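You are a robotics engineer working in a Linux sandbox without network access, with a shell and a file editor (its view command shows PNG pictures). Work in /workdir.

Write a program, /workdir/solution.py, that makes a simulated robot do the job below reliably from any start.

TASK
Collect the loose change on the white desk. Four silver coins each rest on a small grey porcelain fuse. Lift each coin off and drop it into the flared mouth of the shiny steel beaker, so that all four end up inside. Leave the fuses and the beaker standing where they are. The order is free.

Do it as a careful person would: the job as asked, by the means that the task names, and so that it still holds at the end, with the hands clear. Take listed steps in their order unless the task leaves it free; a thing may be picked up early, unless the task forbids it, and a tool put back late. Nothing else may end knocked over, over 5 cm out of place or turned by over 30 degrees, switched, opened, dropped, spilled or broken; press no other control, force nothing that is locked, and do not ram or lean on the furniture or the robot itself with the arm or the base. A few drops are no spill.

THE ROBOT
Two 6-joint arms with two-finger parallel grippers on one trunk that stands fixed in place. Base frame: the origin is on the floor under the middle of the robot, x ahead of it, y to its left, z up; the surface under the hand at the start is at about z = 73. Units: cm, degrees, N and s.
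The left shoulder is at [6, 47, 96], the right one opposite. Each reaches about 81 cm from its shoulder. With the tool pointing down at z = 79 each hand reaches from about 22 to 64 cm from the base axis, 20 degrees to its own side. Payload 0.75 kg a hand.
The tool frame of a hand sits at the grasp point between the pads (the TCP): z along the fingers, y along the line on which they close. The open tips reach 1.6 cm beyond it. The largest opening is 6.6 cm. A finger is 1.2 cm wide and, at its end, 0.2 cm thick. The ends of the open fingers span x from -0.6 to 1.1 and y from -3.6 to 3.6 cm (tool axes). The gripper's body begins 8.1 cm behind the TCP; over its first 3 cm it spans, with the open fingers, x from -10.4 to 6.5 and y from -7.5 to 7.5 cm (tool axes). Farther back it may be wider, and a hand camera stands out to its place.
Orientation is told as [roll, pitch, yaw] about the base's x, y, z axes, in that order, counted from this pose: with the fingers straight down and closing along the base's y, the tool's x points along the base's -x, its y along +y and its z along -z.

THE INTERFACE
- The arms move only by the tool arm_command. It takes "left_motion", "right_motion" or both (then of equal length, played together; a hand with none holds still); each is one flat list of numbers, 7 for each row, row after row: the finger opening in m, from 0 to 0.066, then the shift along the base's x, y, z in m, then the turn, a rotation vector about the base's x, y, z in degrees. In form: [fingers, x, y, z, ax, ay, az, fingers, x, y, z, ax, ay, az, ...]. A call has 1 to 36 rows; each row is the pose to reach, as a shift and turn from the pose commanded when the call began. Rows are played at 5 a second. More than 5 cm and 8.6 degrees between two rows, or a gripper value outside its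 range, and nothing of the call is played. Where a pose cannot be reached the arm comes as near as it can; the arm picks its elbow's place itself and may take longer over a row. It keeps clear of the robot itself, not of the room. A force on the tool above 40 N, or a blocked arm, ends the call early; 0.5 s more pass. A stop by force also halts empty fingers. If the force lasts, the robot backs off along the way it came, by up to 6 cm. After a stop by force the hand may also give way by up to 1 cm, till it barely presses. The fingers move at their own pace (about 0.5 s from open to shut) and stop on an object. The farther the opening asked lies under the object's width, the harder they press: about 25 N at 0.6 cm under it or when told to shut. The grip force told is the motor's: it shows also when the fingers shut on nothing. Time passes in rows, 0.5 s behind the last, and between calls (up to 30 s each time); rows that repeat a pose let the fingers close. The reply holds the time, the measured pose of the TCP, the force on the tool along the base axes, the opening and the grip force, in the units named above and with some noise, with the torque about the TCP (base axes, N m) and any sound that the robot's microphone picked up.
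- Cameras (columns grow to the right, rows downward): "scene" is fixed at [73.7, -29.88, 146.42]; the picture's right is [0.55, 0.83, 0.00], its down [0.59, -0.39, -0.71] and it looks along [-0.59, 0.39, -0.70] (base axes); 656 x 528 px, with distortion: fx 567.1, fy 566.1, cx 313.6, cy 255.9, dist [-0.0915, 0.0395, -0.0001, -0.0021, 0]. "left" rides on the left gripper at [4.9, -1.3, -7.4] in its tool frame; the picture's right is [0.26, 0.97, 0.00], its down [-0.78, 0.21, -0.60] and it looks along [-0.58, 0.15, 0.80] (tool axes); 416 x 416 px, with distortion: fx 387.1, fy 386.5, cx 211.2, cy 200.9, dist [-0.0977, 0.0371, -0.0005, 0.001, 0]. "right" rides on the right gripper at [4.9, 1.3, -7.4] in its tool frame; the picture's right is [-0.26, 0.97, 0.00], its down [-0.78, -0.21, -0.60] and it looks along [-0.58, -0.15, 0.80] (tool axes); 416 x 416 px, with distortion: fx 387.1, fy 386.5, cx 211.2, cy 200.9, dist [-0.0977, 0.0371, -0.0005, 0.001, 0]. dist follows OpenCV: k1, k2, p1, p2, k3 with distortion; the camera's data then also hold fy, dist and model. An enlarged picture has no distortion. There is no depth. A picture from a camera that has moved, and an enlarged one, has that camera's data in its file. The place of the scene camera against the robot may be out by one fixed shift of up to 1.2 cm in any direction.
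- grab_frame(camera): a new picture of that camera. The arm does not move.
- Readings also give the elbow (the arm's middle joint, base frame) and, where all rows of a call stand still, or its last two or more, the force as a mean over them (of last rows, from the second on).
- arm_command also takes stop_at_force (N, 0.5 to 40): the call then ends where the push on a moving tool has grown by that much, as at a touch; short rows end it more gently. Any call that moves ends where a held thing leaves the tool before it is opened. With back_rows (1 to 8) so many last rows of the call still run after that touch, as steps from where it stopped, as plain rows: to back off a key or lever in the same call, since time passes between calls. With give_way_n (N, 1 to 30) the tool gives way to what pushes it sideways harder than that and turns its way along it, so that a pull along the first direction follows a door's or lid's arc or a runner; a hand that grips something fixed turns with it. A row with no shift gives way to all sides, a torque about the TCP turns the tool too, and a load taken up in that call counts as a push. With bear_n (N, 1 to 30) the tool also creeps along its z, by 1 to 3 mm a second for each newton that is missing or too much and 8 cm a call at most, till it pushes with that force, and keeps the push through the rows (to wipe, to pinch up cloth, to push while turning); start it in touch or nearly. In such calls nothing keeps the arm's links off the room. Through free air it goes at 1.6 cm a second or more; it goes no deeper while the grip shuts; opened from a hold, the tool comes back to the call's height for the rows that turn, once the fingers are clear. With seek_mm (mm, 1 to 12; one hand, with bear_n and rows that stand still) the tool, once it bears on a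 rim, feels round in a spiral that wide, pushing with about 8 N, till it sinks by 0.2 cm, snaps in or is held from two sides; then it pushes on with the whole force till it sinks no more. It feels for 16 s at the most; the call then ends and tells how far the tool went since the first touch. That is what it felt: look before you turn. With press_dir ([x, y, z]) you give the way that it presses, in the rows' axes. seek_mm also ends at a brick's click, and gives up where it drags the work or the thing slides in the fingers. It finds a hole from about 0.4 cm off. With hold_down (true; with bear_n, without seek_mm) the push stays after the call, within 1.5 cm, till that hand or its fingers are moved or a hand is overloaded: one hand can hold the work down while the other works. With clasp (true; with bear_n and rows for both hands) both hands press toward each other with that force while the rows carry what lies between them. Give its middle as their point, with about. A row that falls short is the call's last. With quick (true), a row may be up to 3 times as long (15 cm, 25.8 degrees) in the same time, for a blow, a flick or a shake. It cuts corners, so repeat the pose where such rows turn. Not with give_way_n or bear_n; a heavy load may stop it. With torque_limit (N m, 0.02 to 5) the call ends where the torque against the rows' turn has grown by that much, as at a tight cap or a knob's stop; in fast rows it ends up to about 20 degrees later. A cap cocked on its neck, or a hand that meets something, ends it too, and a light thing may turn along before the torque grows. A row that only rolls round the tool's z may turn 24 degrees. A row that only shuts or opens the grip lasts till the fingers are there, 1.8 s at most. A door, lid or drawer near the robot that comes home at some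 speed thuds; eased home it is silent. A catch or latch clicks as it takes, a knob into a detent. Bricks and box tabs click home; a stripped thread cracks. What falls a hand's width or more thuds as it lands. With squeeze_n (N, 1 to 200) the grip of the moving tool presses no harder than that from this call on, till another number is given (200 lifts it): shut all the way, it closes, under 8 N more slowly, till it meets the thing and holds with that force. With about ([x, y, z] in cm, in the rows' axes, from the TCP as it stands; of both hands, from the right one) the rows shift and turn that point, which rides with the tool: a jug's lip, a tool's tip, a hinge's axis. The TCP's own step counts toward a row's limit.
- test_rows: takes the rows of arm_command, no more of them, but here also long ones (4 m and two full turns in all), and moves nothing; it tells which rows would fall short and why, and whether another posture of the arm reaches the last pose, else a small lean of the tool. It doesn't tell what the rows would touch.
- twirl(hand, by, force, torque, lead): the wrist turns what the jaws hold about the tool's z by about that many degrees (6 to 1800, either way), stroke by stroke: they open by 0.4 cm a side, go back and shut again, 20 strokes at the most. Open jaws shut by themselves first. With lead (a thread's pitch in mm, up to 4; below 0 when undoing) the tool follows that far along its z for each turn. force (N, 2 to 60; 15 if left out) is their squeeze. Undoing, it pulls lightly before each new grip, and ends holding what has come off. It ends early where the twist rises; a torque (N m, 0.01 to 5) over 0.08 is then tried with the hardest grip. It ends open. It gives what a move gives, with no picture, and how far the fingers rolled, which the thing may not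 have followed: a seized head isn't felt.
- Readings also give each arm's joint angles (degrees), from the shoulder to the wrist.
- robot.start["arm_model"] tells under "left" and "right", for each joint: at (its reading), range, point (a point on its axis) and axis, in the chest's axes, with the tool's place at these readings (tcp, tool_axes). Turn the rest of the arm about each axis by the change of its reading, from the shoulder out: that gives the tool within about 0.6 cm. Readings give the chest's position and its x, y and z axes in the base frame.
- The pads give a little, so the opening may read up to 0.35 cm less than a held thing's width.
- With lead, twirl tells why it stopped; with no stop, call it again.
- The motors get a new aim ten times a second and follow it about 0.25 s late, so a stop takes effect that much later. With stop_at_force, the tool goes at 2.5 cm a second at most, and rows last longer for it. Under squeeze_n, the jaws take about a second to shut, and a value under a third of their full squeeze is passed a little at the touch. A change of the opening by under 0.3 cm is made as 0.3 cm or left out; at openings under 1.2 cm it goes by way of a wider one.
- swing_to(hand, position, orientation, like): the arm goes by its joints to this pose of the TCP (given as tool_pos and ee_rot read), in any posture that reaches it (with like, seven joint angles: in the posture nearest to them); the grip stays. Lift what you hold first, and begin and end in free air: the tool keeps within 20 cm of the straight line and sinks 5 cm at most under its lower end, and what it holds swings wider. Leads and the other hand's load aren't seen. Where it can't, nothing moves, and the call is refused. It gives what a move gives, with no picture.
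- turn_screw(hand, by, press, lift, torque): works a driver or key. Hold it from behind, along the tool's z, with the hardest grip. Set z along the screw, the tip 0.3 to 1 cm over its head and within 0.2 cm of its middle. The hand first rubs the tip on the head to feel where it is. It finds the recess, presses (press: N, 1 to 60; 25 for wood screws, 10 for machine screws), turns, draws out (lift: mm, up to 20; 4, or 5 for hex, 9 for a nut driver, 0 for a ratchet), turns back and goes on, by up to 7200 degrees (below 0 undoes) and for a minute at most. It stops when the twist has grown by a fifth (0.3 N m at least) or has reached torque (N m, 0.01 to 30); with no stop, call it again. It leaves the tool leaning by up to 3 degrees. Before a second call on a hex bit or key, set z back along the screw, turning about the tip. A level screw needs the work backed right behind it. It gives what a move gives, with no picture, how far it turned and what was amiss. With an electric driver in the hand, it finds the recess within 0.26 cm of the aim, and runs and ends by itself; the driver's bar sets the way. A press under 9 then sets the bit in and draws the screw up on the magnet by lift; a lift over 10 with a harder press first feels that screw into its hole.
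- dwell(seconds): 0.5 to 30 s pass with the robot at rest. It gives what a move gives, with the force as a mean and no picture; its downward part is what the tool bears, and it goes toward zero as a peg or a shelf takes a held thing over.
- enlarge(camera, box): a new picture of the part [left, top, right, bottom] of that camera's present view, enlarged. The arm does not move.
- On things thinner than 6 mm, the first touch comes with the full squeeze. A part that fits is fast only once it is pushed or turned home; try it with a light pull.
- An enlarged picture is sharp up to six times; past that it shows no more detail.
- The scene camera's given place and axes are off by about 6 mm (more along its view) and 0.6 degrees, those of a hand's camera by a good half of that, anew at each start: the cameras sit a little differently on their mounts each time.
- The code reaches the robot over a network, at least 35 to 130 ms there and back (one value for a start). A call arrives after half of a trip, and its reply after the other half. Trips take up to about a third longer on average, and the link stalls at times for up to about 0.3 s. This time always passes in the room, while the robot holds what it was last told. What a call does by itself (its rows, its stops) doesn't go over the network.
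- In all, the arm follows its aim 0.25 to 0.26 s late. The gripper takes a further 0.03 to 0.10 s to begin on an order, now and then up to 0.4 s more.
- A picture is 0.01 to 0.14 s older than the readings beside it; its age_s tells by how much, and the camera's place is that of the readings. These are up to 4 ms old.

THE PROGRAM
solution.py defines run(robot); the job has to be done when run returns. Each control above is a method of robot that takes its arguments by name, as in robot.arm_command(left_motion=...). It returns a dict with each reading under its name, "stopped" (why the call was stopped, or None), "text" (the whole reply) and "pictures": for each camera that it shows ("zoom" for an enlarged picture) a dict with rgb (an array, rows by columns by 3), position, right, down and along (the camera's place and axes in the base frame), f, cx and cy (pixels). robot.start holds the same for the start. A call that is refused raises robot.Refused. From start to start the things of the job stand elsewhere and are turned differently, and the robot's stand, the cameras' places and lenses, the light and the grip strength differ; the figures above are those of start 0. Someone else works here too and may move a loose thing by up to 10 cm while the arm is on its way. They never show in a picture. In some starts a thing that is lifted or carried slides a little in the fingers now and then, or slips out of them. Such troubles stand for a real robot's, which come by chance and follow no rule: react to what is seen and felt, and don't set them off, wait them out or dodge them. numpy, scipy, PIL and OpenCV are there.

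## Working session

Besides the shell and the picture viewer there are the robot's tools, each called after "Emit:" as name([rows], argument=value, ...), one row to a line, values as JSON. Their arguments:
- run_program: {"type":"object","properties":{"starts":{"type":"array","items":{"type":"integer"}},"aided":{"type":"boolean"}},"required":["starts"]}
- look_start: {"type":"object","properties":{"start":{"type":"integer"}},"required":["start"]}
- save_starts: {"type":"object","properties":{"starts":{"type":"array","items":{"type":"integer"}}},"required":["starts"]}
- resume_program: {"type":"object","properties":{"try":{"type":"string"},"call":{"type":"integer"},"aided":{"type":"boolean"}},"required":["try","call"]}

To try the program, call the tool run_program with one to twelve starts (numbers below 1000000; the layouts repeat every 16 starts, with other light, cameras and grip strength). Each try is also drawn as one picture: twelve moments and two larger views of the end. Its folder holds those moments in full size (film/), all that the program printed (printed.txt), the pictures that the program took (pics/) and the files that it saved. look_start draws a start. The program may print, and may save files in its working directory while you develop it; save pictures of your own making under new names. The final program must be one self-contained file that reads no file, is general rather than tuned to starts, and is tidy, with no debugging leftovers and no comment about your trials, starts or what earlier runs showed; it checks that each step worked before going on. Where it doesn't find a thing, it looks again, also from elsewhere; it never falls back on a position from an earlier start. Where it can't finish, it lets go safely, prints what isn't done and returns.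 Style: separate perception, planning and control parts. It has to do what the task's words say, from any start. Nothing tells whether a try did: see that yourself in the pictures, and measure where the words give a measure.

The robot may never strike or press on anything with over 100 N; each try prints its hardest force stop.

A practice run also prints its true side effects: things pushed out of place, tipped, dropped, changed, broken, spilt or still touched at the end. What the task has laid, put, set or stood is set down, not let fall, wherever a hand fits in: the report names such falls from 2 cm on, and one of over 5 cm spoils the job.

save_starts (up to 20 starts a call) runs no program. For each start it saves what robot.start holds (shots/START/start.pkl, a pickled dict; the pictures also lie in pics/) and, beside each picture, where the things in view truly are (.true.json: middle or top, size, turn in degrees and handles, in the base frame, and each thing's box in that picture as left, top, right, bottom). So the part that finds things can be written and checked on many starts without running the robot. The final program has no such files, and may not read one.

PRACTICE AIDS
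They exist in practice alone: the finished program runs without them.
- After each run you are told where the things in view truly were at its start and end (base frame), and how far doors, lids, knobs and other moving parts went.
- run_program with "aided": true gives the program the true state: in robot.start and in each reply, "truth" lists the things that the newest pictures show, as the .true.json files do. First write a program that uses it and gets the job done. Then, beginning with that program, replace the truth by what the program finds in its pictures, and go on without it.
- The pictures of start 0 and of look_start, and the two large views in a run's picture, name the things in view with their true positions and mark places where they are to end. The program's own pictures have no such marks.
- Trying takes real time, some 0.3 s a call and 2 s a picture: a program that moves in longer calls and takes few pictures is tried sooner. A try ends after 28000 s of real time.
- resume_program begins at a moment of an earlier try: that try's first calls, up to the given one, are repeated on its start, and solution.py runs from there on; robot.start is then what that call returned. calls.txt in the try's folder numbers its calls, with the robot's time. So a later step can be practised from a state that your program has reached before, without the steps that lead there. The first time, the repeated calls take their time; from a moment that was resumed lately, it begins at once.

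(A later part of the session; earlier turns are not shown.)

```bash
cd /workdir; cat shots/0/pics/000_scene.true.json; echo; python3 -c "
import pickle
s=pickle.load(open('shots/0/start.pkl','rb'))
for k,v in s.items():
    if k=='pictures':
        for c,p in v.items(): print(c,{a:(b.shape if hasattr(b,'shape') else b) for a,b in p.items()})
    else: print(k,v)
"
python3 -c "
import json,pickle
for i in range(16):
    t=json.load(open(f'/workdir/shots/{i}/pics/000_scene.true.json'))
    s=pickle.load(open(f'/workdir/shots/{i}/start.pkl','rb'))
    print(i, s['left_tool_pos'], s['right_tool_pos'], s['pictures']['scene']['position'], s['chest position'])
    t=t if isinstance(t,list) else t.get('things',t)
    for o in t:
        if 'key' not in o['name']: print('    ',o)
"
```

```text
{"time_s": 0.0, "things": [{"name": "coin", "centre": [39.0, -18.0, 77.4], "size": [3.1, 3.1, 0.2], "yaw": -90.0, "tilt": 0, "foot_top_z": [77.3, 77.5], "box": [229, 433, 253, 455]}, {"name": "steel beaker", "centre": [32.4, 3.7, 78.5], "size": [8.0, 7.6, 11.0], "yaw": -88.0, "tilt": 0, "foot_top_z": [73.0, 84.0], "box": [319, 290, 375, 369]}, {"name": "coin", "centre": [33.0, -10.0, 77.4], "size": [3.1, 3.1, 0.2], "yaw": -90.0, "tilt": 0, "foot_top_z": [77.3, 77.5], "box": [260, 373, 281, 393]}, {"name": "coin", "centre": [33.0, 14.0, 77.4], "size": [3.1, 3.1, 0.2], "yaw": -90.0, "tilt": 0, "foot_top_z": [77.3, 77.5], "box": [390, 304, 409, 320]}, {"name": "coin", "centre": [39.0, 22.0, 77.4], "size": [3.1, 3.1, 0.2], "yaw": -90.0, "tilt": 0, "foot_top_z": [77.3, 77.5], "box": [452, 306, 471, 322]}, {"name": "porcelain fuse", "centre": [33.0, -10.0, 75.1], "size": [2.2, 2.2, 4.3], "yaw": -90.0, "tilt": 0, "foot_top_z": [73.0, 77.3], "box": [263, 390, 279, 404]}, {"name": "porcelain fuse",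 "centre": [39.0, -18.0, 75.1], "size": [2.2, 2.2, 4.3], "yaw": -90.0, "tilt": 0, "foot_top_z": [73.0, 77.3], "box": [235, 450, 252, 465]}, {"name": "porcelain fuse", "centre": [33.0, 14.0, 75.1], "size": [2.2, 2.2, 4.3], "yaw": -90.0, "tilt": 0, "foot_top_z": [73.0, 77.3], "box": [391, 316, 405, 332]}, {"name": "porcelain fuse", "centre": [39.0, 22.0, 75.1], "size": [2.2, 2.2, 4.3], "yaw": -90.0, "tilt": 0, "foot_top_z": [73.0, 77.3], "box": [451, 317, 467, 333]}, {"name": "keyboard right key", "centre": [49.2, -7.6, 74.3], "handles": [[49.2, -7.6, 74.5]], "moves": "slides", "axis": [0.0, 0.0, -1.0], "now": -0.0, "shut_open": [0.0, 0.3], "box": [335, 462, 363, 486]}, {"name": "computer mouse", "centre": [49.0, -24.0, 74.9], "size": [6.3, 11.2, 3.8], "yaw": -10.0, "tilt": 0, "foot_top_z": [73.0, 76.8], "box": [197, 510, 285, 541]}, {"name": "keyboard left key", "centre": [49.1, -3.8, 74.3], "handles": [[49.1, -3.8, 74.5]], "moves": "slides", "axis": [0.0, 0.0, -1.0], "now": -0.0, "shut_open": [0.0, 0.3], "box": [358, 446, 385, 470]}, {"name": "keyboard down key", "centre": [51.3, -7.6, 74.3], "handles": [[51.3, -7.6, 74.5]], "moves": "slides", "axis": [0.0, 0.0, -1.0], "now": -0.0, "shut_open": [0.0, 0.3], "box": [345, 473, 373, 499]}, {"name": "keyboard up key", "centre": [51.2, -3.7, 74.3], "handles": [[51.2, -3.7, 74.5]], "moves": "slides", "axis": [0.0, 0.0, -1.0], "now": -0.0, "shut_open": [0.0, 0.3], "box": [368, 457, 395, 481]}, {"name": "keyboard ctrl key", "centre": [48.4, 17.8, 74.3], "handles": [[48.4, 17.8, 74.5]], "moves": "slides", "axis": [0.0, 0.0, -1.0], "now": -0.0, "shut_open": [0.0, 0.3], "box": [471, 370, 491, 386]}, {"name": "keyboard fn key", "centre": [48.5, 14.9, 74.3], "handles": [[48.5, 14.9, 74.5]], "moves": "slides", "axis": [0.0, 0.0, -1.0],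 "now": -0.0, "shut_open": [0.0, 0.3], "box": [458, 379, 478, 396]}]}
stopped None
text clock: 0.0
left_tool_pos: [30.92, 17.38, 108.11]
left_ee_rot: [0.6, 0.4, -0.1]
left_force: [0.5, -0.7, 0.2]
left_ft_torque: [0.0, 0.06, 0.0]
left_finger_gap: 6.6
left_grasp_force: 0.1
left_joint angles: [50.0, 6.1, 0.0, 78.5, -0.1, 96.2, 49.9]
left_elbow: [11.92, 40.01, 125.22]
right_tool_pos: [32.67, -13.68, 105.37]
right_ee_rot: [-0.6, 0.4, 0.0]
right_force: [0.6, 1.0, -0.2]
right_ft_torque: [0.06, -0.02, 0.04]
right_finger_gap: 6.6
right_grasp_force: 0.1
right_joint angles: [51.3, 13.9, 0.0, 72.9, 0.0, 93.9, 51.3]
right_elbow: [14.1, -36.92, 123.69]
chest position: [0.0, -0.01, 95.99]
chest axes: [[1.0, -0.0002, 0.0], [0.0002, 1.0, 0.0], [0.0, 0.0, 1.0]]
clock 0.0
left_tool_pos [30.92, 17.38, 108.11]
left_ee_rot [0.6, 0.4, -0.1]
left_force [0.5, -0.7, 0.2]
left_ft_torque [0.0, 0.06, 0.0]
left_finger_gap 6.6
left_grasp_force 0.1
left_joint angles [50.0, 6.1, 0.0, 78.5, -0.1, 96.2, 49.9]
left_elbow [11.92, 40.01, 125.22]
right_tool_pos [32.67, -13.68, 105.37]
right_ee_rot [-0.6, 0.4, 0.0]
right_force [0.6, 1.0, -0.2]
right_ft_torque [0.06, -0.02, 0.04]
right_finger_gap 6.6
right_grasp_force 0.1
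right_joint angles [51.3, 13.9, 0.0, 72.9, 0.0, 93.9, 51.3]
right_elbow [14.1, -36.92, 123.69]
chest position [0.0, -0.01, 95.99]
chest axes [[1.0, -0.0002, 0.0], [0.0002, 1.0, 0.0], [0.0, 0.0, 1.0]]
scene {'position': (3,), 'right': (3,), 'down': (3,), 'along': (3,), 'f': 567.1, 'cx': 313.6, 'cy': 255.9, 'fy': 566.1, 'dist': (5,), 'model': 'radial', 'age_s': 0.089, 'rgb': (528, 656, 3)}
right {'position': (3,), 'right': (3,), 'down': (3,), 'along': (3,), 'f': 387.1, 'cx': 211.2, 'cy': 200.9, 'fy': 386.5, 'dist': (5,), 'model': 'radial', 'age_s': 0.094, 'rgb': (416, 416, 3)}
left {'position': (3,), 'right': (3,), 'down': (3,), 'along': (3,), 'f': 387.1, 'cx': 211.2, 'cy': 200.9, 'fy': 386.5, 'dist': (5,), 'model': 'radial', 'age_s': 0.094, 'rgb': (416, 416, 3)}
arm_model {'left': {'at': [49.97, 6.06, 0.0, 78.46, -0.07, 96.19, 49.85], 'range': [[-175.0, 175.0], [-104.0, 70.0], [0.0, 0.0], [2.0, 178.0], [-175.0, 175.0], [-105.0, 126.0], [-175.0, 175.0]], 'point': [[6.0, 47.0, -4.81], [6.0, 47.0, 0.0], [6.0, 47.0, 0.0], [11.84, 40.04, 29.2], [24.65, 24.8, 31.12], [31.05, 17.18, 32.07], [30.98, 17.28, 21.6]], 'axis': [[0.0, 0.0, -1.0], [0.7657, 0.6432, 0.0], [0.0, 0.0, 0.0], [0.7657, 0.6432, 0.0], [-0.6402, 0.7622, -0.0956], [0.7657, 0.6433, 0.0012], [0.007, -0.0102, 0.9999]], 'slides': [False, False, False, False, False, False, False], 'tcp': [30.92, 17.38, 12.1], 'tool_axes': [[-1.0, 0.0012, 0.0062], [0.0012, 0.9999, 0.0102], [-0.0062, 0.0102, -0.9999]]}, 'right': {'at': [51.34, 13.91, 0.0, 72.94, -0.02, 93.91, 51.27], 'range': [[-175.0, 175.0], [-104.0, 70.0], [0.0, 0.0], [2.0, 178.0], [-175.0, 175.0], [-105.0, 126.0], [-175.0, 175.0]], 'point': [[6.0, -47.0, -4.8], [6.0, -47.0, 0.0], [6.0, -47.0, 0.0], [14.12, -36.86, 27.69], [26.59, -21.26, 28.79], [32.83, -13.47, 29.34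], [32.75, -13.58, 18.87]], 'axis': [[0.0, 0.0, 1.0], [-0.7808, 0.6247, 0.0], [0.0, 0.0, 0.0], [-0.7808, 0.6247, 0.0], [0.6238, 0.7796, 0.055], [-0.7808, 0.6248, -0.0003], [-0.008, -0.0106, -0.9999]], 'slides': [False, False, False, False, False, False, False], 'tcp': [32.68, -13.68, 9.37], 'tool_axes': [[-1.0, -0.0004, 0.0072], [-0.0004, 0.9999, -0.0106], [-0.0072, -0.0106, -0.9999]]}}
0 [30.92, 17.38, 108.11] [32.67, -13.68, 105.37] [ 73.7  -29.88 146.42] [0.0, -0.01, 95.99]
     {'name': 'coin', 'centre': [39.0, -18.0, 77.4], 'size': [3.1, 3.1, 0.2], 'yaw': -90.0, 'tilt': 0, 'foot_top_z': [77.3, 77.5], 'box': [229, 433, 253, 455]}
     {'name': 'steel beaker', 'centre': [32.4, 3.7, 78.5], 'size': [8.0, 7.6, 11.0], 'yaw': -88.0, 'tilt': 0, 'foot_top_z': [73.0, 84.0], 'box': [319, 290, 375, 369]}
     {'name': 'coin', 'centre': [33.0, -10.0, 77.4], 'size': [3.1, 3.1, 0.2], 'yaw': -90.0, 'tilt': 0, 'foot_top_z': [77.3, 77.5], 'box': [260, 373, 281, 393]}
     {'name': 'coin', 'centre': [33.0, 14.0, 77.4], 'size': [3.1, 3.1, 0.2], 'yaw': -90.0, 'tilt': 0, 'foot_top_z': [77.3, 77.5], 'box': [390, 304, 409, 320]}
     {'name': 'coin', 'centre': [39.0, 22.0, 77.4], 'size': [3.1, 3.1, 0.2], 'yaw': -90.0, 'tilt': 0, 'foot_top_z': [77.3, 77.5], 'box': [452, 306, 471, 322]}
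     {'name': 'porcelain fuse', 'centre': [33.0, -10.0, 75.1], 'size': [2.2, 2.2, 4.3], 'yaw': -90.0, 'tilt': 0, 'foot_top_z': [73.0, 77.3], 'box': [263, 390, 279, 404]}
     {'name': 'porcelain fuse', 'centre': [39.0, -18.0, 75.1], 'size': [2.2, 2.2, 4.3], 'yaw': -90.0, 'tilt': 0, 'foot_top_z': [73.0, 77.3], 'box': [235, 450, 252, 465]}
     {'name': 'porcelain fuse', 'centre': [33.0, 14.0, 75.1], 'size': [2.2, 2.2, 4.3], 'yaw': -90.0, 'tilt': 0, 'foot_top_z': [73.0, 77.3], 'box': [391, 316, 405, 332]}
     {'name': 'porcelain fuse', 'centre': [39.0, 22.0, 75.1], 'size': [2.2, 2.2, 4.3], 'yaw': -90.0, 'tilt': 0, 'foot_top_z': [73.0, 77.3], 'box': [451, 317, 467, 333]}
     {'name': 'computer mouse', 'centre': [49.0, -24.0, 74.9], 'size': [6.3, 11.2, 3.8], 'yaw': -10.0, 'tilt': 0, 'foot_top_z': [73.0, 76.8], 'box': [197, 510, 285, 541]}
1 [33.7, 11.09, 102.52] [30.31, -18.32, 109.28] [ 64.72  52.42 137.79] [0.0, 0.0, 96.02]
     {'name': 'coin', 'centre': [44.0, -23.0, 77.4], 'size': [3.1, 3.1, 0.2], 'yaw': -90.0, 'tilt': 0, 'foot_top_z': [77.3, 77.5], 'box': [164, 277, 182, 290]}
     {'name': 'steel beaker', 'centre': [31.2, -5.2, 78.5], 'size': [8.0, 7.6, 11.0], 'yaw': -54.0, 'tilt': 0, 'foot_top_z': [73.0, 84.0], 'box': [266, 267, 321, 349]}
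     {'name': 'coin', 'centre': [38.0, -15.0, 77.4], 'size': [3.1, 3.1, 0.2], 'yaw': -90.0, 'tilt': 0, 'foot_top_z': [77.3, 77.5], 'box': [217, 290, 236, 304]}
     {'name': 'coin', 'centre': [38.0, 9.0, 77.4], 'size': [3.1, 3.1, 0.2], 'yaw': -90.0, 'tilt': 0, 'foot_top_z': [77.3, 77.5], 'box': [295, 385, 319, 404]}
     {'name': 'coin', 'centre': [44.0, 17.0, 77.4], 'size': [3.1, 3.1, 0.2], 'yaw': -90.0, 'tilt': 0, 'foot_top_z': [77.3, 77.5], 'box': [288, 448, 314, 471]}
     {'name': 'porcelain fuse', 'centre': [38.0, 9.0, 75.1], 'size': [2.2, 2.2, 4.3], 'yaw': -90.0, 'tilt': 0, 'foot_top_z': [73.0, 77.3], 'box': [299, 402, 315, 419]}
     {'name': 'porcelain fuse', 'centre': [44.0, 17.0, 75.1], 'size': [2.2, 2.2, 4.3], 'yaw': -90.0, 'tilt': 0, 'foot_top_z': [73.0, 77.3], 'box': [292, 468, 310, 485]}
     {'name': 'porcelain fuse', 'centre': [38.0, -15.0, 75.1], 'size': [2.2, 2.2, 4.3], 'yaw': -90.0, 'tilt': 0, 'foot_top_z': [73.0, 77.3], 'box': [221, 301, 235, 319]}
2 [32.31, 14.59, 106.06] [32.22, -14.69, 102.64] [ 71.61 -67.87 173.77] [0.0, -0.02, 96.0]
     {'name': 'coin', 'centre': [44.0, -18.0, 77.4], 'size': [3.1, 3.1, 0.2], 'yaw': -90.0, 'tilt': 0, 'foot_top_z': [77.3, 77.5], 'box': [313, 388, 332, 405]}
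     {'name': 'steel beaker', 'centre': [34.3, 6.0, 78.5], 'size': [8.0, 7.6, 11.0], 'yaw': -1.0, 'tilt': 0, 'foot_top_z': [73.0, 84.0], 'box': [321, 241, 364, 305]}
     {'name': 'coin', 'centre': [38.0, -10.0, 77.4], 'size': [3.1, 3.1, 0.2], 'yaw': -90.0, 'tilt': 0, 'foot_top_z': [77.3, 77.5], 'box': [307, 339, 324, 355]}
     {'name': 'coin', 'centre': [38.0, 14.0, 77.4], 'size': [3.1, 3.1, 0.2], 'yaw': -90.0, 'tilt': 0, 'foot_top_z': [77.3, 77.5], 'box': [370, 254, 386, 266]}
     {'name': 'coin', 'centre': [44.0, 22.0, 77.4], 'size': [3.1, 3.1, 0.2], 'yaw': -90.0, 'tilt': 0, 'foot_top_z': [77.3, 77.5], 'box': [415, 240, 429, 252]}
     {'name': 'porcelain fuse', 'centre': [38.0, -10.0, 75.1], 'size': [2.2, 2.2, 4.3], 'yaw': -90.0, 'tilt': 0, 'foot_top_z': [73.0, 77.3], 'box': [309, 353, 321, 365]}
     {'name': 'porcelain fuse', 'centre': [44.0, -18.0, 75.1], 'size': [2.2, 2.2, 4.3], 'yaw': -90.0, 'tilt': 0, 'foot_top_z': [73.0, 77.3], 'box': [315, 403, 328, 414]}
     {'name': 'porcelain fuse', 'centre': [38.0, 14.0, 75.1], 'size': [2.2, 2.2, 4.3], 'yaw': -90.0, 'tilt': 0, 'foot_top_z': [73.0, 77.3], 'box': [371, 265, 382, 277]}
     {'name': 'porcelain fuse', 'centre': [44.0, 22.0, 75.1], 'size': [2.2, 2.2, 4.3], 'yaw': -90.0, 'tilt': 0, 'foot_top_z': [73.0, 77.3], 'box': [415, 250, 427, 263]}
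     {'name': 'computer mouse', 'centre': [54.0, -24.0, 74.9], 'size': [6.3, 11.2, 3.8], 'yaw': -10.0, 'tilt': 0, 'foot_top_z': [73.0, 76.8], 'box': [328, 434, 387, 492]}
3 [36.8, 19.9, 102.68] [33.27, -12.16, 102.58] [ 67.27 -48.22 141.11] [-0.0, -0.0, 95.99]
     {'name': 'coin', 'centre': [44.0, -18.0, 77.4], 'size': [3.1, 3.1, 0.2], 'yaw': -90.0, 'tilt': 0, 'foot_top_z': [77.3, 77.5], 'box': [303, 427, 328, 449]}
     {'name': 'steel beaker', 'centre': [33.1, -0.6, 78.5], 'size': [8.0, 7.6, 11.0], 'yaw': -43.0, 'tilt': 0, 'foot_top_z': [73.0, 84.0], 'box': [302, 267, 357, 351]}
     {'name': 'coin', 'centre': [38.0, -10.0, 77.4], 'size': [3.1, 3.1, 0.2], 'yaw': -90.0, 'tilt': 0, 'foot_top_z': [77.3, 77.5], 'box': [306, 364, 328, 383]}
     {'name': 'coin', 'centre': [38.0, 14.0, 77.4], 'size': [3.1, 3.1, 0.2], 'yaw': -90.0, 'tilt': 0, 'foot_top_z': [77.3, 77.5], 'box': [397, 271, 416, 285]}
     {'name': 'coin', 'centre': [44.0, 22.0, 77.4], 'size': [3.1, 3.1, 0.2], 'yaw': -90.0, 'tilt': 0, 'foot_top_z': [77.3, 77.5], 'box': [452, 260, 471, 274]}
     {'name': 'porcelain fuse', 'centre': [38.0, -10.0, 75.1], 'size': [2.2, 2.2, 4.3], 'yaw': -90.0, 'tilt': 0, 'foot_top_z': [73.0, 77.3], 'box': [309, 381, 324, 396]}
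     {'name': 'porcelain fuse', 'centre': [38.0, 14.0, 75.1], 'size': [2.2, 2.2, 4.3], 'yaw': -90.0, 'tilt': 0, 'foot_top_z': [73.0, 77.3], 'box': [398, 282, 412, 299]}
     {'name': 'porcelain fuse', 'centre': [44.0, 22.0, 75.1], 'size': [2.2, 2.2, 4.3], 'yaw': -90.0, 'tilt': 0, 'foot_top_z': [73.0, 77.3], 'box': [451, 270, 467, 288]}
     {'name': 'porcelain fuse', 'centre': [44.0, -18.0, 75.1], 'size': [2.2, 2.2, 4.3], 'yaw': -90.0, 'tilt': 0, 'foot_top_z': [73.0, 77.3], 'box': [307, 447, 324, 461]}
4 [26.34, 12.18, 109.14] [32.44, -14.09, 102.66] [ 75.09 -52.54 133.76] [0.01, -0.0, 96.0]
     {'name': 'coin', 'centre': [44.0, -23.0, 77.4], 'size': [3.1, 3.1, 0.2], 'yaw': -90.0, 'tilt': 0, 'foot_top_z': [77.3, 77.5], 'box': [269, 430, 294, 452]}
     {'name': 'steel beaker', 'centre': [38.2, -1.5, 78.5], 'size': [8.0, 7.6, 11.0], 'yaw': 43.0, 'tilt': 0, 'foot_top_z': [73.0, 84.0], 'box': [327, 279, 383, 364]}
     {'name': 'coin', 'centre': [38.0, -15.0, 77.4], 'size': [3.1, 3.1, 0.2], 'yaw': -90.0, 'tilt': 0, 'foot_top_z': [77.3, 77.5], 'box': [279, 371, 302, 389]}
     {'name': 'coin', 'centre': [38.0, 9.0, 77.4], 'size': [3.1, 3.1, 0.2], 'yaw': -90.0, 'tilt': 0, 'foot_top_z': [77.3, 77.5], 'box': [383, 290, 402, 303]}
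     {'name': 'coin', 'centre': [44.0, 17.0, 77.4], 'size': [3.1, 3.1, 0.2], 'yaw': -90.0, 'tilt': 0, 'foot_top_z': [77.3, 77.5], 'box': [440, 281, 459, 295]}
     {'name': 'porcelain fuse', 'centre': [38.0, -15.0, 75.1], 'size': [2.2, 2.2, 4.3], 'yaw': -90.0, 'tilt': 0, 'foot_top_z': [73.0, 77.3], 'box': [283, 387, 298, 405]}
     {'name': 'porcelain fuse', 'centre': [44.0, -23.0, 75.1], 'size': [2.2, 2.2, 4.3], 'yaw': -90.0, 'tilt': 0, 'foot_top_z': [73.0, 77.3], 'box': [273, 448, 291, 467]}
     {'name': 'porcelain fuse', 'centre': [38.0, 9.0, 75.1], 'size': [2.2, 2.2, 4.3], 'yaw': -90.0, 'tilt': 0, 'foot_top_z': [73.0, 77.3], 'box': [384, 300, 399, 319]}
     {'name': 'computer mouse', 'centre': [54.0, -29.0, 74.9], 'size': [6.3, 11.2, 3.8], 'yaw': -10.0, 'tilt': 0, 'foot_top_z': [73.0, 76.8], 'box': [266, 503, 356, 541]}
5 [32.62, 13.85, 105.78] [32.8, -13.33, 102.65] [ 65.28 -30.3  153.41] [0.02, 0.01, 96.0]
     {'name': 'coin', 'centre': [39.0, -18.0, 77.4], 'size': [3.1, 3.1, 0.2], 'yaw': -90.0, 'tilt': 0, 'foot_top_z': [77.3, 77.5], 'box': [263, 427, 285, 448]}
     {'name': 'steel beaker', 'centre': [30.6, 2.9, 78.5], 'size': [8.0, 7.6, 11.0], 'yaw': -49.0, 'tilt': 0, 'foot_top_z': [73.0, 84.0], 'box': [323, 275, 376, 347]}
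     {'name': 'coin', 'centre': [33.0, -10.0, 77.4], 'size': [3.1, 3.1, 0.2], 'yaw': -90.0, 'tilt': 0, 'foot_top_z': [77.3, 77.5], 'box': [283, 366, 304, 385]}
     {'name': 'coin', 'centre': [33.0, 14.0, 77.4], 'size': [3.1, 3.1, 0.2], 'yaw': -90.0, 'tilt': 0, 'foot_top_z': [77.3, 77.5], 'box': [398, 284, 416, 300]}
     {'name': 'coin', 'centre': [39.0, 22.0, 77.4], 'size': [3.1, 3.1, 0.2], 'yaw': -90.0, 'tilt': 0, 'foot_top_z': [77.3, 77.5], 'box': [457, 281, 475, 297]}
< truncated lines 102-114 >
...77.3], 'box': [386, 391, 402, 405]}
     {'name': 'porcelain fuse', 'centre': [44.0, -18.0, 75.1], 'size': [2.2, 2.2, 4.3], 'yaw': -90.0, 'tilt': 0, 'foot_top_z': [73.0, 77.3], 'box': [165, 360, 182, 376]}
     {'name': 'porcelain fuse', 'centre': [44.0, 22.0, 75.1], 'size': [2.2, 2.2, 4.3], 'yaw': -90.0, 'tilt': 0, 'foot_top_z': [73.0, 77.3], 'box': [431, 446, 449, 460]}
7 [40.77, 24.54, 102.69] [34.2, -9.25, 102.52] [-22.25  46.83 137.05] [0.01, 0.0, 96.0]
     {'name': 'coin', 'centre': [39.0, -13.0, 77.4], 'size': [3.1, 3.1, 0.2], 'yaw': -90.0, 'tilt': 0, 'foot_top_z': [77.3, 77.5], 'box': [351, 309, 371, 322]}
     {'name': 'steel beaker', 'centre': [40.8, 6.7, 78.5], 'size': [8.0, 7.6, 11.0], 'yaw': 96.0, 'tilt': 0, 'foot_top_z': [73.0, 84.0], 'box': [218, 305, 277, 397]}
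     {'name': 'coin', 'centre': [33.0, -5.0, 77.4], 'size': [3.1, 3.1, 0.2], 'yaw': -90.0, 'tilt': 0, 'foot_top_z': [77.3, 77.5], 'box': [337, 347, 359, 362]}
     {'name': 'coin', 'centre': [33.0, 19.0, 77.4], 'size': [3.1, 3.1, 0.2], 'yaw': -90.0, 'tilt': 0, 'foot_top_z': [77.3, 77.5], 'box': [189, 421, 216, 440]}
     {'name': 'coin', 'centre': [39.0, 27.0, 77.4], 'size': [3.1, 3.1, 0.2], 'yaw': -90.0, 'tilt': 0, 'foot_top_z': [77.3, 77.5], 'box': [108, 422, 134, 442]}
     {'name': 'porcelain fuse', 'centre': [33.0, -5.0, 75.1], 'size': [2.2, 2.2, 4.3], 'yaw': -90.0, 'tilt': 0, 'foot_top_z': [73.0, 77.3], 'box': [340, 360, 356, 380]}
     {'name': 'porcelain fuse', 'centre': [39.0, -13.0, 75.1], 'size': [2.2, 2.2, 4.3], 'yaw': -90.0, 'tilt': 0, 'foot_top_z': [73.0, 77.3], 'box': [353, 320, 367, 339]}
     {'name': 'porcelain fuse', 'centre': [39.0, 27.0, 75.1], 'size': [2.2, 2.2, 4.3], 'yaw': -90.0, 'tilt': 0, 'foot_top_z': [73.0, 77.3], 'box': [114, 436, 135, 460]}
     {'name': 'porcelain fuse', 'centre': [33.0, 19.0, 75.1], 'size': [2.2, 2.2, 4.3], 'yaw': -90.0, 'tilt': 0, 'foot_top_z': [73.0, 77.3], 'box': [195, 436, 214, 459]}
8 [32.71, 13.61, 102.59] [31.94, -15.27, 102.7] [ 60.48 -47.06 154.26] [-0.01, -0.01, 95.99]
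     {'name': 'coin', 'centre': [49.0, -23.0, 77.4], 'size': [3.1, 3.1, 0.2], 'yaw': -90.0, 'tilt': 0, 'foot_top_z': [77.3, 77.5], 'box': [311, 427, 334, 451]}
     {'name': 'steel beaker', 'centre': [47.4, -2.2, 78.5], 'size': [8.0, 7.6, 11.0], 'yaw': 89.0, 'tilt': 0, 'foot_top_z': [73.0, 84.0], 'box': [356, 268, 413, 345]}
     {'name': 'coin', 'centre': [43.0, -15.0, 77.4], 'size': [3.1, 3.1, 0.2], 'yaw': -90.0, 'tilt': 0, 'foot_top_z': [77.3, 77.5], 'box': [301, 360, 323, 381]}
     {'name': 'coin', 'centre': [43.0, 9.0, 77.4], 'size': [3.1, 3.1, 0.2], 'yaw': -90.0, 'tilt': 0, 'foot_top_z': [77.3, 77.5], 'box': [375, 244, 394, 259]}
     {'name': 'coin', 'centre': [49.0, 17.0, 77.4], 'size': [3.1, 3.1, 0.2], 'yaw': -90.0, 'tilt': 0, 'foot_top_z': [77.3, 77.5], 'box': [428, 224, 447, 240]}
     {'name': 'porcelain fuse', 'centre': [43.0, -15.0, 75.1], 'size': [2.2, 2.2, 4.3], 'yaw': -90.0, 'tilt': 0, 'foot_top_z': [73.0, 77.3], 'box': [304, 378, 320, 388]}
     {'name': 'porcelain fuse', 'centre': [43.0, 9.0, 75.1], 'size': [2.2, 2.2, 4.3], 'yaw': -90.0, 'tilt': 0, 'foot_top_z': [73.0, 77.3], 'box': [375, 257, 390, 268]}
     {'name': 'porcelain fuse', 'centre': [49.0, 17.0, 75.1], 'size': [2.2, 2.2, 4.3], 'yaw': -90.0, 'tilt': 0, 'foot_top_z': [73.0, 77.3], 'box': [428, 236, 442, 252]}
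     {'name': 'porcelain fuse', 'centre': [49.0, -23.0, 75.1], 'size': [2.2, 2.2, 4.3], 'yaw': -90.0, 'tilt': 0, 'foot_top_z': [73.0, 77.3], 'box': [313, 447, 329, 456]}
9 [36.97, 19.67, 102.64] [32.39, -14.25, 102.63] [ 86.    10.54 152.79] [0.0, 0.02, 96.01]
     {'name': 'coin', 'centre': [49.0, -18.0, 77.4], 'size': [3.1, 3.1, 0.2], 'yaw': -90.0, 'tilt': 0, 'foot_top_z': [77.3, 77.5], 'box': [158, 380, 181, 401]}
     {'name': 'steel beaker', 'centre': [39.2, 1.5, 78.5], 'size': [8.0, 7.6, 11.0], 'yaw': -64.0, 'tilt': 0, 'foot_top_z': [73.0, 84.0], 'box': [287, 311, 343, 390]}
     {'name': 'coin', 'centre': [43.0, -10.0, 77.4], 'size': [3.1, 3.1, 0.2], 'yaw': -90.0, 'tilt': 0, 'foot_top_z': [77.3, 77.5], 'box': [223, 357, 245, 376]}
     {'name': 'coin', 'centre': [43.0, 14.0, 77.4], 'size': [3.1, 3.1, 0.2], 'yaw': -90.0, 'tilt': 0, 'foot_top_z': [77.3, 77.5], 'box': [383, 386, 405, 406]}
     {'name': 'coin', 'centre': [49.0, 22.0, 77.4], 'size': [3.1, 3.1, 0.2], 'yaw': -90.0, 'tilt': 0, 'foot_top_z': [77.3, 77.5], 'box': [435, 434, 458, 456]}
     {'name': 'porcelain fuse', 'centre': [43.0, 14.0, 75.1], 'size': [2.2, 2.2, 4.3], 'yaw': -90.0, 'tilt': 0, 'foot_top_z': [73.0, 77.3], 'box': [384, 402, 400, 415]}
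     {'name': 'porcelain fuse', 'centre': [43.0, -10.0, 75.1], 'size': [2.2, 2.2, 4.3], 'yaw': -90.0, 'tilt': 0, 'foot_top_z': [73.0, 77.3], 'box': [229, 372, 243, 385]}
     {'name': 'porcelain fuse', 'centre': [49.0, 22.0, 75.1], 'size': [2.2, 2.2, 4.3], 'yaw': -90.0, 'tilt': 0, 'foot_top_z': [73.0, 77.3], 'box': [434, 449, 451, 464]}
     {'name': 'porcelain fuse', 'centre': [49.0, -18.0, 75.1], 'size': [2.2, 2.2, 4.3], 'yaw': -90.0, 'tilt': 0, 'foot_top_z': [73.0, 77.3], 'box': [165, 395, 182, 410]}
10 [30.55, 17.99, 107.21] [27.42, -9.47, 105.76] [ 69.05 -17.89 156.25] [0.01, 0.02, 96.0]
     {'name': 'coin', 'centre': [39.0, -18.0, 77.4], 'size': [3.1, 3.1, 0.2], 'yaw': -90.0, 'tilt': 0, 'foot_top_z': [77.3, 77.5], 'box': [212, 426, 236, 448]}
     {'name': 'steel beaker', 'centre': [34.4, 4.2, 78.5], 'size': [8.0, 7.6, 11.0], 'yaw': 47.0, 'tilt': 0, 'foot_top_z': [73.0, 84.0], 'box': [326, 303, 383, 378]}
     {'name': 'coin', 'centre': [33.0, -10.0, 77.4], 'size': [3.1, 3.1, 0.2], 'yaw': -90.0, 'tilt': 0, 'foot_top_z': [77.3, 77.5], 'box': [250, 368, 272, 388]}
     {'name': 'coin', 'centre': [33.0, 14.0, 77.4], 'size': [3.1, 3.1, 0.2], 'yaw': -90.0, 'tilt': 0, 'foot_top_z': [77.3, 77.5], 'box': [394, 308, 414, 326]}
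     {'name': 'coin', 'centre': [39.0, 22.0, 77.4], 'size': [3.1, 3.1, 0.2], 'yaw': -90.0, 'tilt': 0, 'foot_top_z': [77.3, 77.5], 'box': [458, 319, 478, 338]}
     {'name': 'porcelain fuse', 'centre': [33.0, -10.0, 75.1], 'size': [2.2, 2.2, 4.3], 'yaw': -90.0, 'tilt': 0, 'foot_top_z': [73.0, 77.3], 'box': [256, 385, 271, 395]}
     {'name': 'porcelain fuse', 'centre': [33.0, 14.0, 75.1], 'size': [2.2, 2.2, 4.3], 'yaw': -90.0, 'tilt': 0, 'foot_top_z': [73.0, 77.3], 'box': [394, 322, 409, 335]}
     {'name': 'porcelain fuse', 'centre': [39.0, 22.0, 75.1], 'size': [2.2, 2.2, 4.3], 'yaw': -90.0, 'tilt': 0, 'foot_top_z': [73.0, 77.3], 'box': [456, 332, 472, 346]}
     {'name': 'porcelain fuse', 'centre': [39.0, -18.0, 75.1], 'size': [2.2, 2.2, 4.3], 'yaw': -90.0, 'tilt': 0, 'foot_top_z': [73.0, 77.3], 'box': [220, 442, 235, 453]}
11 [32.48, 26.48, 110.75] [34.23, -9.09, 102.57] [-27.27  47.87 133.77] [0.01, 0.02, 96.0]
     {'name': 'coin', 'centre': [39.0, -13.0, 77.4], 'size': [3.1, 3.1, 0.2], 'yaw': -90.0, 'tilt': 0, 'foot_top_z': [77.3, 77.5], 'box': [358, 316, 378, 327]}
     {'name': 'steel beaker', 'centre': [35.6, 8.9, 78.5], 'size': [8.0, 7.6, 11.0], 'yaw': -180.0, 'tilt': 0, 'foot_top_z': [73.0, 84.0], 'box': [233, 328, 293, 423]}
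     {'name': 'coin', 'centre': [33.0, -5.0, 77.4], 'size': [3.1, 3.1, 0.2], 'yaw': -90.0, 'tilt': 0, 'foot_top_z': [77.3, 77.5], 'box': [343, 350, 365, 364]}
     {'name': 'coin', 'centre': [33.0, 19.0, 77.4], 'size': [3.1, 3.1, 0.2], 'yaw': -90.0, 'tilt': 0, 'foot_top_z': [77.3, 77.5], 'box': [197, 416, 223, 433]}
     {'name': 'coin', 'centre': [39.0, 27.0, 77.4], 'size': [3.1, 3.1, 0.2], 'yaw': -90.0, 'tilt': 0, 'foot_top_z': [77.3, 77.5], 'box': [118, 416, 144, 433]}
     {'name': 'porcelain fuse', 'centre': [33.0, -5.0, 75.1], 'size': [2.2, 2.2, 4.3], 'yaw': -90.0, 'tilt': 0, 'foot_top_z': [73.0, 77.3], 'box': [346, 362, 361, 383]}
     {'name': 'porcelain fuse', 'centre': [39.0, -13.0, 75.1], 'size': [2.2, 2.2, 4.3], 'yaw': -90.0, 'tilt': 0, 'foot_top_z': [73.0, 77.3], 'box': [360, 325, 374, 346]}
     {'name': 'computer mouse', 'centre': [49.0, -19.0, 74.9], 'size': [6.3, 11.2, 3.8], 'yaw': -10.0, 'tilt': 0, 'foot_top_z': [73.0, 76.8], 'box': [324, 281, 385, 317]}
     {'name': 'porcelain fuse', 'centre': [39.0, 27.0, 75.1], 'size': [2.2, 2.2, 4.3], 'yaw': -90.0, 'tilt': 0, 'foot_top_z': [73.0, 77.3], 'box': [124, 429, 144, 453]}
12 [31.1, 16.93, 109.3] [34.64, -7.29, 102.52] [ 56.38  48.7  154.01] [-0.0, 0.01, 96.0]
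     {'name': 'coin', 'centre': [44.0, -13.0, 77.4], 'size': [3.1, 3.1, 0.2], 'yaw': -90.0, 'tilt': 0, 'foot_top_z': [77.3, 77.5], 'box': [178, 223, 198, 238]}
     {'name': 'steel beaker', 'centre': [38.3, 6.3, 78.5], 'size': [8.0, 7.6, 11.0], 'yaw': 71.0, 'tilt': 0, 'foot_top_z': [73.0, 84.0], 'box': [246, 255, 303, 334]}
     {'name': 'coin', 'centre': [38.0, -5.0, 77.4], 'size': [3.1, 3.1, 0.2], 'yaw': -90.0, 'tilt': 0, 'foot_top_z': [77.3, 77.5], 'box': [234, 241, 254, 258]}
     {'name': 'coin', 'centre': [38.0, 19.0, 77.4], 'size': [3.1, 3.1, 0.2], 'yaw': -90.0, 'tilt': 0, 'foot_top_z': [77.3, 77.5], 'box': [313, 360, 336, 381]}
     {'name': 'coin', 'centre': [44.0, 27.0, 77.4], 'size': [3.1, 3.1, 0.2], 'yaw': -90.0, 'tilt': 0, 'foot_top_z': [77.3, 77.5], 'box': [304, 430, 328, 454]}
     {'name': 'porcelain fuse', 'centre': [38.0, -5.0, 75.1], 'size': [2.2, 2.2, 4.3], 'yaw': -90.0, 'tilt': 0, 'foot_top_z': [73.0, 77.3], 'box': [238, 254, 253, 268]}
     {'name': 'porcelain fuse', 'centre': [44.0, -13.0, 75.1], 'size': [2.2, 2.2, 4.3], 'yaw': -90.0, 'tilt': 0, 'foot_top_z': [73.0, 77.3], 'box': [183, 235, 198, 250]}
     {'name': 'porcelain fuse', 'centre': [38.0, 19.0, 75.1], 'size': [2.2, 2.2, 4.3], 'yaw': -90.0, 'tilt': 0, 'foot_top_z': [73.0, 77.3], 'box': [316, 379, 331, 389]}
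     {'name': 'computer mouse', 'centre': [54.0, -19.0, 74.9], 'size': [6.3, 11.2, 3.8], 'yaw': -10.0, 'tilt': 0, 'foot_top_z': [73.0, 76.8], 'box': [98, 213, 141, 271]}
     {'name': 'porcelain fuse', 'centre': [44.0, 27.0, 75.1], 'size': [2.2, 2.2, 4.3], 'yaw': -90.0, 'tilt': 0, 'foot_top_z': [73.0, 77.3], 'box': [308, 450, 325, 459]}
13 [32.39, 14.37, 102.61] [27.82, -8.3, 107.03] [ 76.   -33.21 146.38] [-0.01, 0.0, 96.01]
     {'name': 'coin', 'centre': [44.0, -18.0, 77.4], 'size': [3.1, 3.1, 0.2], 'yaw': -90.0, 'tilt': 0, 'foot_top_z': [77.3, 77.5], 'box': [249, 428, 273, 451]}
     {'name': 'steel beaker', 'centre': [32.0, 4.9, 78.5], 'size': [8.0, 7.6, 11.0], 'yaw': -37.0, 'tilt': 0, 'foot_top_z': [73.0, 84.0], 'box': [314, 252, 367, 331]}
     {'name': 'coin', 'centre': [38.0, -10.0, 77.4], 'size': [3.1, 3.1, 0.2], 'yaw': -90.0, 'tilt': 0, 'foot_top_z': [77.3, 77.5], 'box': [273, 367, 295, 386]}
     {'name': 'coin', 'centre': [38.0, 14.0, 77.4], 'size': [3.1, 3.1, 0.2], 'yaw': -90.0, 'tilt': 0, 'foot_top_z': [77.3, 77.5], 'box': [398, 288, 418, 304]}
     {'name': 'coin', 'centre': [44.0, 22.0, 77.4], 'size': [3.1, 3.1, 0.2], 'yaw': -90.0, 'tilt': 0, 'foot_top_z': [77.3, 77.5], 'box': [460, 287, 480, 303]}
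     {'name': 'porcelain fuse', 'centre': [38.0, 14.0, 75.1], 'size': [2.2, 2.2, 4.3], 'yaw': -90.0, 'tilt': 0, 'foot_top_z': [73.0, 77.3], 'box': [399, 301, 414, 316]}
     {'name': 'porcelain fuse', 'centre': [44.0, 22.0, 75.1], 'size': [2.2, 2.2, 4.3], 'yaw': -90.0, 'tilt': 0, 'foot_top_z': [73.0, 77.3], 'box': [459, 299, 476, 315]}
     {'name': 'porcelain fuse', 'centre': [38.0, -10.0, 75.1], 'size': [2.2, 2.2, 4.3], 'yaw': -90.0, 'tilt': 0, 'foot_top_z': [73.0, 77.3], 'box': [277, 383, 293, 397]}
14 [28.8, 20.69, 112.51] [33.49, -11.36, 102.62] [ 90.77 -72.53 151.81] [-0.0, -0.01, 96.0]
     {'name': 'coin', 'centre': [49.0, -13.0, 77.4], 'size': [3.1, 3.1, 0.2], 'yaw': -90.0, 'tilt': 0, 'foot_top_z': [77.3, 77.5], 'box': [307, 401, 328, 417]}
     {'name': 'steel beaker', 'centre': [46.5, 2.3, 78.5], 'size': [8.0, 7.6, 11.0], 'yaw': -96.0, 'tilt': 0, 'foot_top_z': [73.0, 84.0], 'box': [335, 304, 384, 379]}
     {'name': 'coin', 'centre': [43.0, -5.0, 77.4], 'size': [3.1, 3.1, 0.2], 'yaw': -90.0, 'tilt': 0, 'foot_top_z': [77.3, 77.5], 'box': [307, 358, 326, 372]}
     {'name': 'coin', 'centre': [43.0, 19.0, 77.4], 'size': [3.1, 3.1, 0.2], 'yaw': -90.0, 'tilt': 0, 'foot_top_z': [77.3, 77.5], 'box': [381, 290, 398, 301]}
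     {'name': 'coin', 'centre': [49.0, 27.0, 77.4], 'size': [3.1, 3.1, 0.2], 'yaw': -90.0, 'tilt': 0, 'foot_top_z': [77.3, 77.5], 'box': [429, 281, 445, 292]}
     {'name': 'porcelain fuse', 'centre': [43.0, -5.0, 75.1], 'size': [2.2, 2.2, 4.3], 'yaw': -90.0, 'tilt': 0, 'foot_top_z': [73.0, 77.3], 'box': [309, 369, 322, 386]}
     {'name': 'porcelain fuse', 'centre': [49.0, -13.0, 75.1], 'size': [2.2, 2.2, 4.3], 'yaw': -90.0, 'tilt': 0, 'foot_top_z': [73.0, 77.3], 'box': [310, 415, 325, 431]}
     {'name': 'computer mouse', 'centre': [59.0, -19.0, 74.9], 'size': [6.3, 11.2, 3.8], 'yaw': -10.0, 'tilt': 0, 'foot_top_z': [73.0, 76.8], 'box': [316, 452, 383, 508]}
     {'name': 'porcelain fuse', 'centre': [43.0, 19.0, 75.1], 'size': [2.2, 2.2, 4.3], 'yaw': -90.0, 'tilt': 0, 'foot_top_z': [73.0, 77.3], 'box': [382, 299, 395, 315]}
     {'name': 'porcelain fuse', 'centre': [49.0, 27.0, 75.1], 'size': [2.2, 2.2, 4.3], 'yaw': -90.0, 'tilt': 0, 'foot_top_z': [73.0, 77.3], 'box': [429, 289, 442, 306]}
15 [34.19, 9.31, 102.53] [39.75, -23.99, 102.69] [ 71.96  34.87 148.55] [0.02, 0.01, 95.99]
     {'name': 'coin', 'centre': [44.0, -23.0, 77.4], 'size': [3.1, 3.1, 0.2], 'yaw': -90.0, 'tilt': 0, 'foot_top_z': [77.3, 77.5], 'box': [126, 262, 149, 280]}
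     {'name': 'steel beaker', 'centre': [37.9, -0.9, 78.5], 'size': [8.0, 7.6, 11.0], 'yaw': 163.0, 'tilt': 0, 'foot_top_z': [73.0, 84.0], 'box': [248, 274, 314, 367]}
     {'name': 'coin', 'centre': [38.0, -15.0, 77.4], 'size': [3.1, 3.1, 0.2], 'yaw': -90.0, 'tilt': 0, 'foot_top_z': [77.3, 77.5], 'box': [197, 266, 219, 285]}
     {'name': 'coin', 'centre': [38.0, 9.0, 77.4], 'size': [3.1, 3.1, 0.2], 'yaw': -90.0, 'tilt': 0, 'foot_top_z': [77.3, 77.5], 'box': [328, 364, 354, 386]}
     {'name': 'coin', 'centre': [44.0, 17.0, 77.4], 'size': [3.1, 3.1, 0.2], 'yaw': -90.0, 'tilt': 0, 'foot_top_z': [77.3, 77.5], 'box': [347, 436, 375, 462]}
     {'name': 'porcelain fuse', 'centre': [38.0, 9.0, 75.1], 'size': [2.2, 2.2, 4.3], 'yaw': -90.0, 'tilt': 0, 'foot_top_z': [73.0, 77.3], 'box': [331, 384, 350, 399]}
     {'name': 'porcelain fuse', 'centre': [44.0, -23.0, 75.1], 'size': [2.2, 2.2, 4.3], 'yaw': -90.0, 'tilt': 0, 'foot_top_z': [73.0, 77.3], 'box': [132, 275, 150, 294]}
     {'name': 'porcelain fuse', 'centre': [38.0, -15.0, 75.1], 'size': [2.2, 2.2, 4.3], 'yaw': -90.0, 'tilt': 0, 'foot_top_z': [73.0, 77.3], 'box': [201, 280, 219, 298]}
     {'name': 'porcelain fuse', 'centre': [44.0, 17.0, 75.1], 'size': [2.2, 2.2, 4.3], 'yaw': -90.0, 'tilt': 0, 'foot_top_z': [73.0, 77.3], 'box': [349, 458, 368, 472]}
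     {'name': 'computer mouse', 'centre': [54.0, -29.0, 74.9], 'size': [6.3, 11.2, 3.8], 'yaw': -10.0, 'tilt': 0, 'foot_top_z': [73.0, 76.8], 'box': [28, 272, 89, 335]}
```

```bash
cd /workdir; mkdir -p dev; cat > dev/mont.py <<'E'
import pickle,sys,numpy as np,cv2
def load(i): return pickle.load(open(f'/workdir/shots/{i}/start.pkl','rb'))
if __name__=='__main__':
    for k in range(4):
        ims=[load(i)['pictures']['scene']['rgb'] for i in range(4*k,4*k+4)]
        im=np.vstack([np.hstack(ims[:2]),np.hstack(ims[2:])])
        cv2.imwrite(f'dev/scene{k}.png',im[:,:,::-1])
    for k in range(2):
        rows=[]
        for i in range(8*k,8*k+8,2):
            rows.append(np.hstack([load(j)['pictures'][c]['rgb'] for j in (i,i+1) for c in ('right','left')]))
        cv2.imwrite(f'dev/hand{k}.png',np.vstack(rows)[:,:,::-1])
E
python3 dev/mont.py
python3 -c "
import json,pickle
for i in range(16):
    t=json.load(open(f'/workdir/shots/{i}/pics/000_scene.true.json'))['things']
    s=pickle.load(open(f'/workdir/shots/{i}/start.pkl','rb'))
    print(i, [o['centre'][:2] for o in t if o['name']=='steel beaker'], sorted([o['centre'][:2] for o in t if o['name']=='coin'],key=lambda c:c[1]))
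"
```

```text
0 [[32.4, 3.7]] [[39.0, -18.0], [33.0, -10.0], [33.0, 14.0], [39.0, 22.0]]
1 [[31.2, -5.2]] [[44.0, -23.0], [38.0, -15.0], [38.0, 9.0], [44.0, 17.0]]
2 [[34.3, 6.0]] [[44.0, -18.0], [38.0, -10.0], [38.0, 14.0], [44.0, 22.0]]
3 [[33.1, -0.6]] [[44.0, -18.0], [38.0, -10.0], [38.0, 14.0], [44.0, 22.0]]
4 [[38.2, -1.5]] [[44.0, -23.0], [38.0, -15.0], [38.0, 9.0], [44.0, 17.0]]
5 [[30.6, 2.9]] [[39.0, -18.0], [33.0, -10.0], [33.0, 14.0], [39.0, 22.0]]
6 [[41.1, -0.9]] [[44.0, -18.0], [38.0, -10.0], [38.0, 14.0], [44.0, 22.0]]
7 [[40.8, 6.7]] [[39.0, -13.0], [33.0, -5.0], [33.0, 19.0], [39.0, 27.0]]
8 [[47.4, -2.2]] [[49.0, -23.0], [43.0, -15.0], [43.0, 9.0], [49.0, 17.0]]
9 [[39.2, 1.5]] [[49.0, -18.0], [43.0, -10.0], [43.0, 14.0], [49.0, 22.0]]
10 [[34.4, 4.2]] [[39.0, -18.0], [33.0, -10.0], [33.0, 14.0], [39.0, 22.0]]
11 [[35.6, 8.9]] [[39.0, -13.0], [33.0, -5.0], [33.0, 19.0], [39.0, 27.0]]
12 [[38.3, 6.3]] [[44.0, -13.0], [38.0, -5.0], [38.0, 19.0], [44.0, 27.0]]
13 [[32.0, 4.9]] [[44.0, -18.0], [38.0, -10.0], [38.0, 14.0], [44.0, 22.0]]
14 [[46.5, 2.3]] [[49.0, -13.0], [43.0, -5.0], [43.0, 19.0], [49.0, 27.0]]
15 [[37.9, -0.9]] [[44.0, -23.0], [38.0, -15.0], [38.0, 9.0], [44.0, 17.0]]
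```

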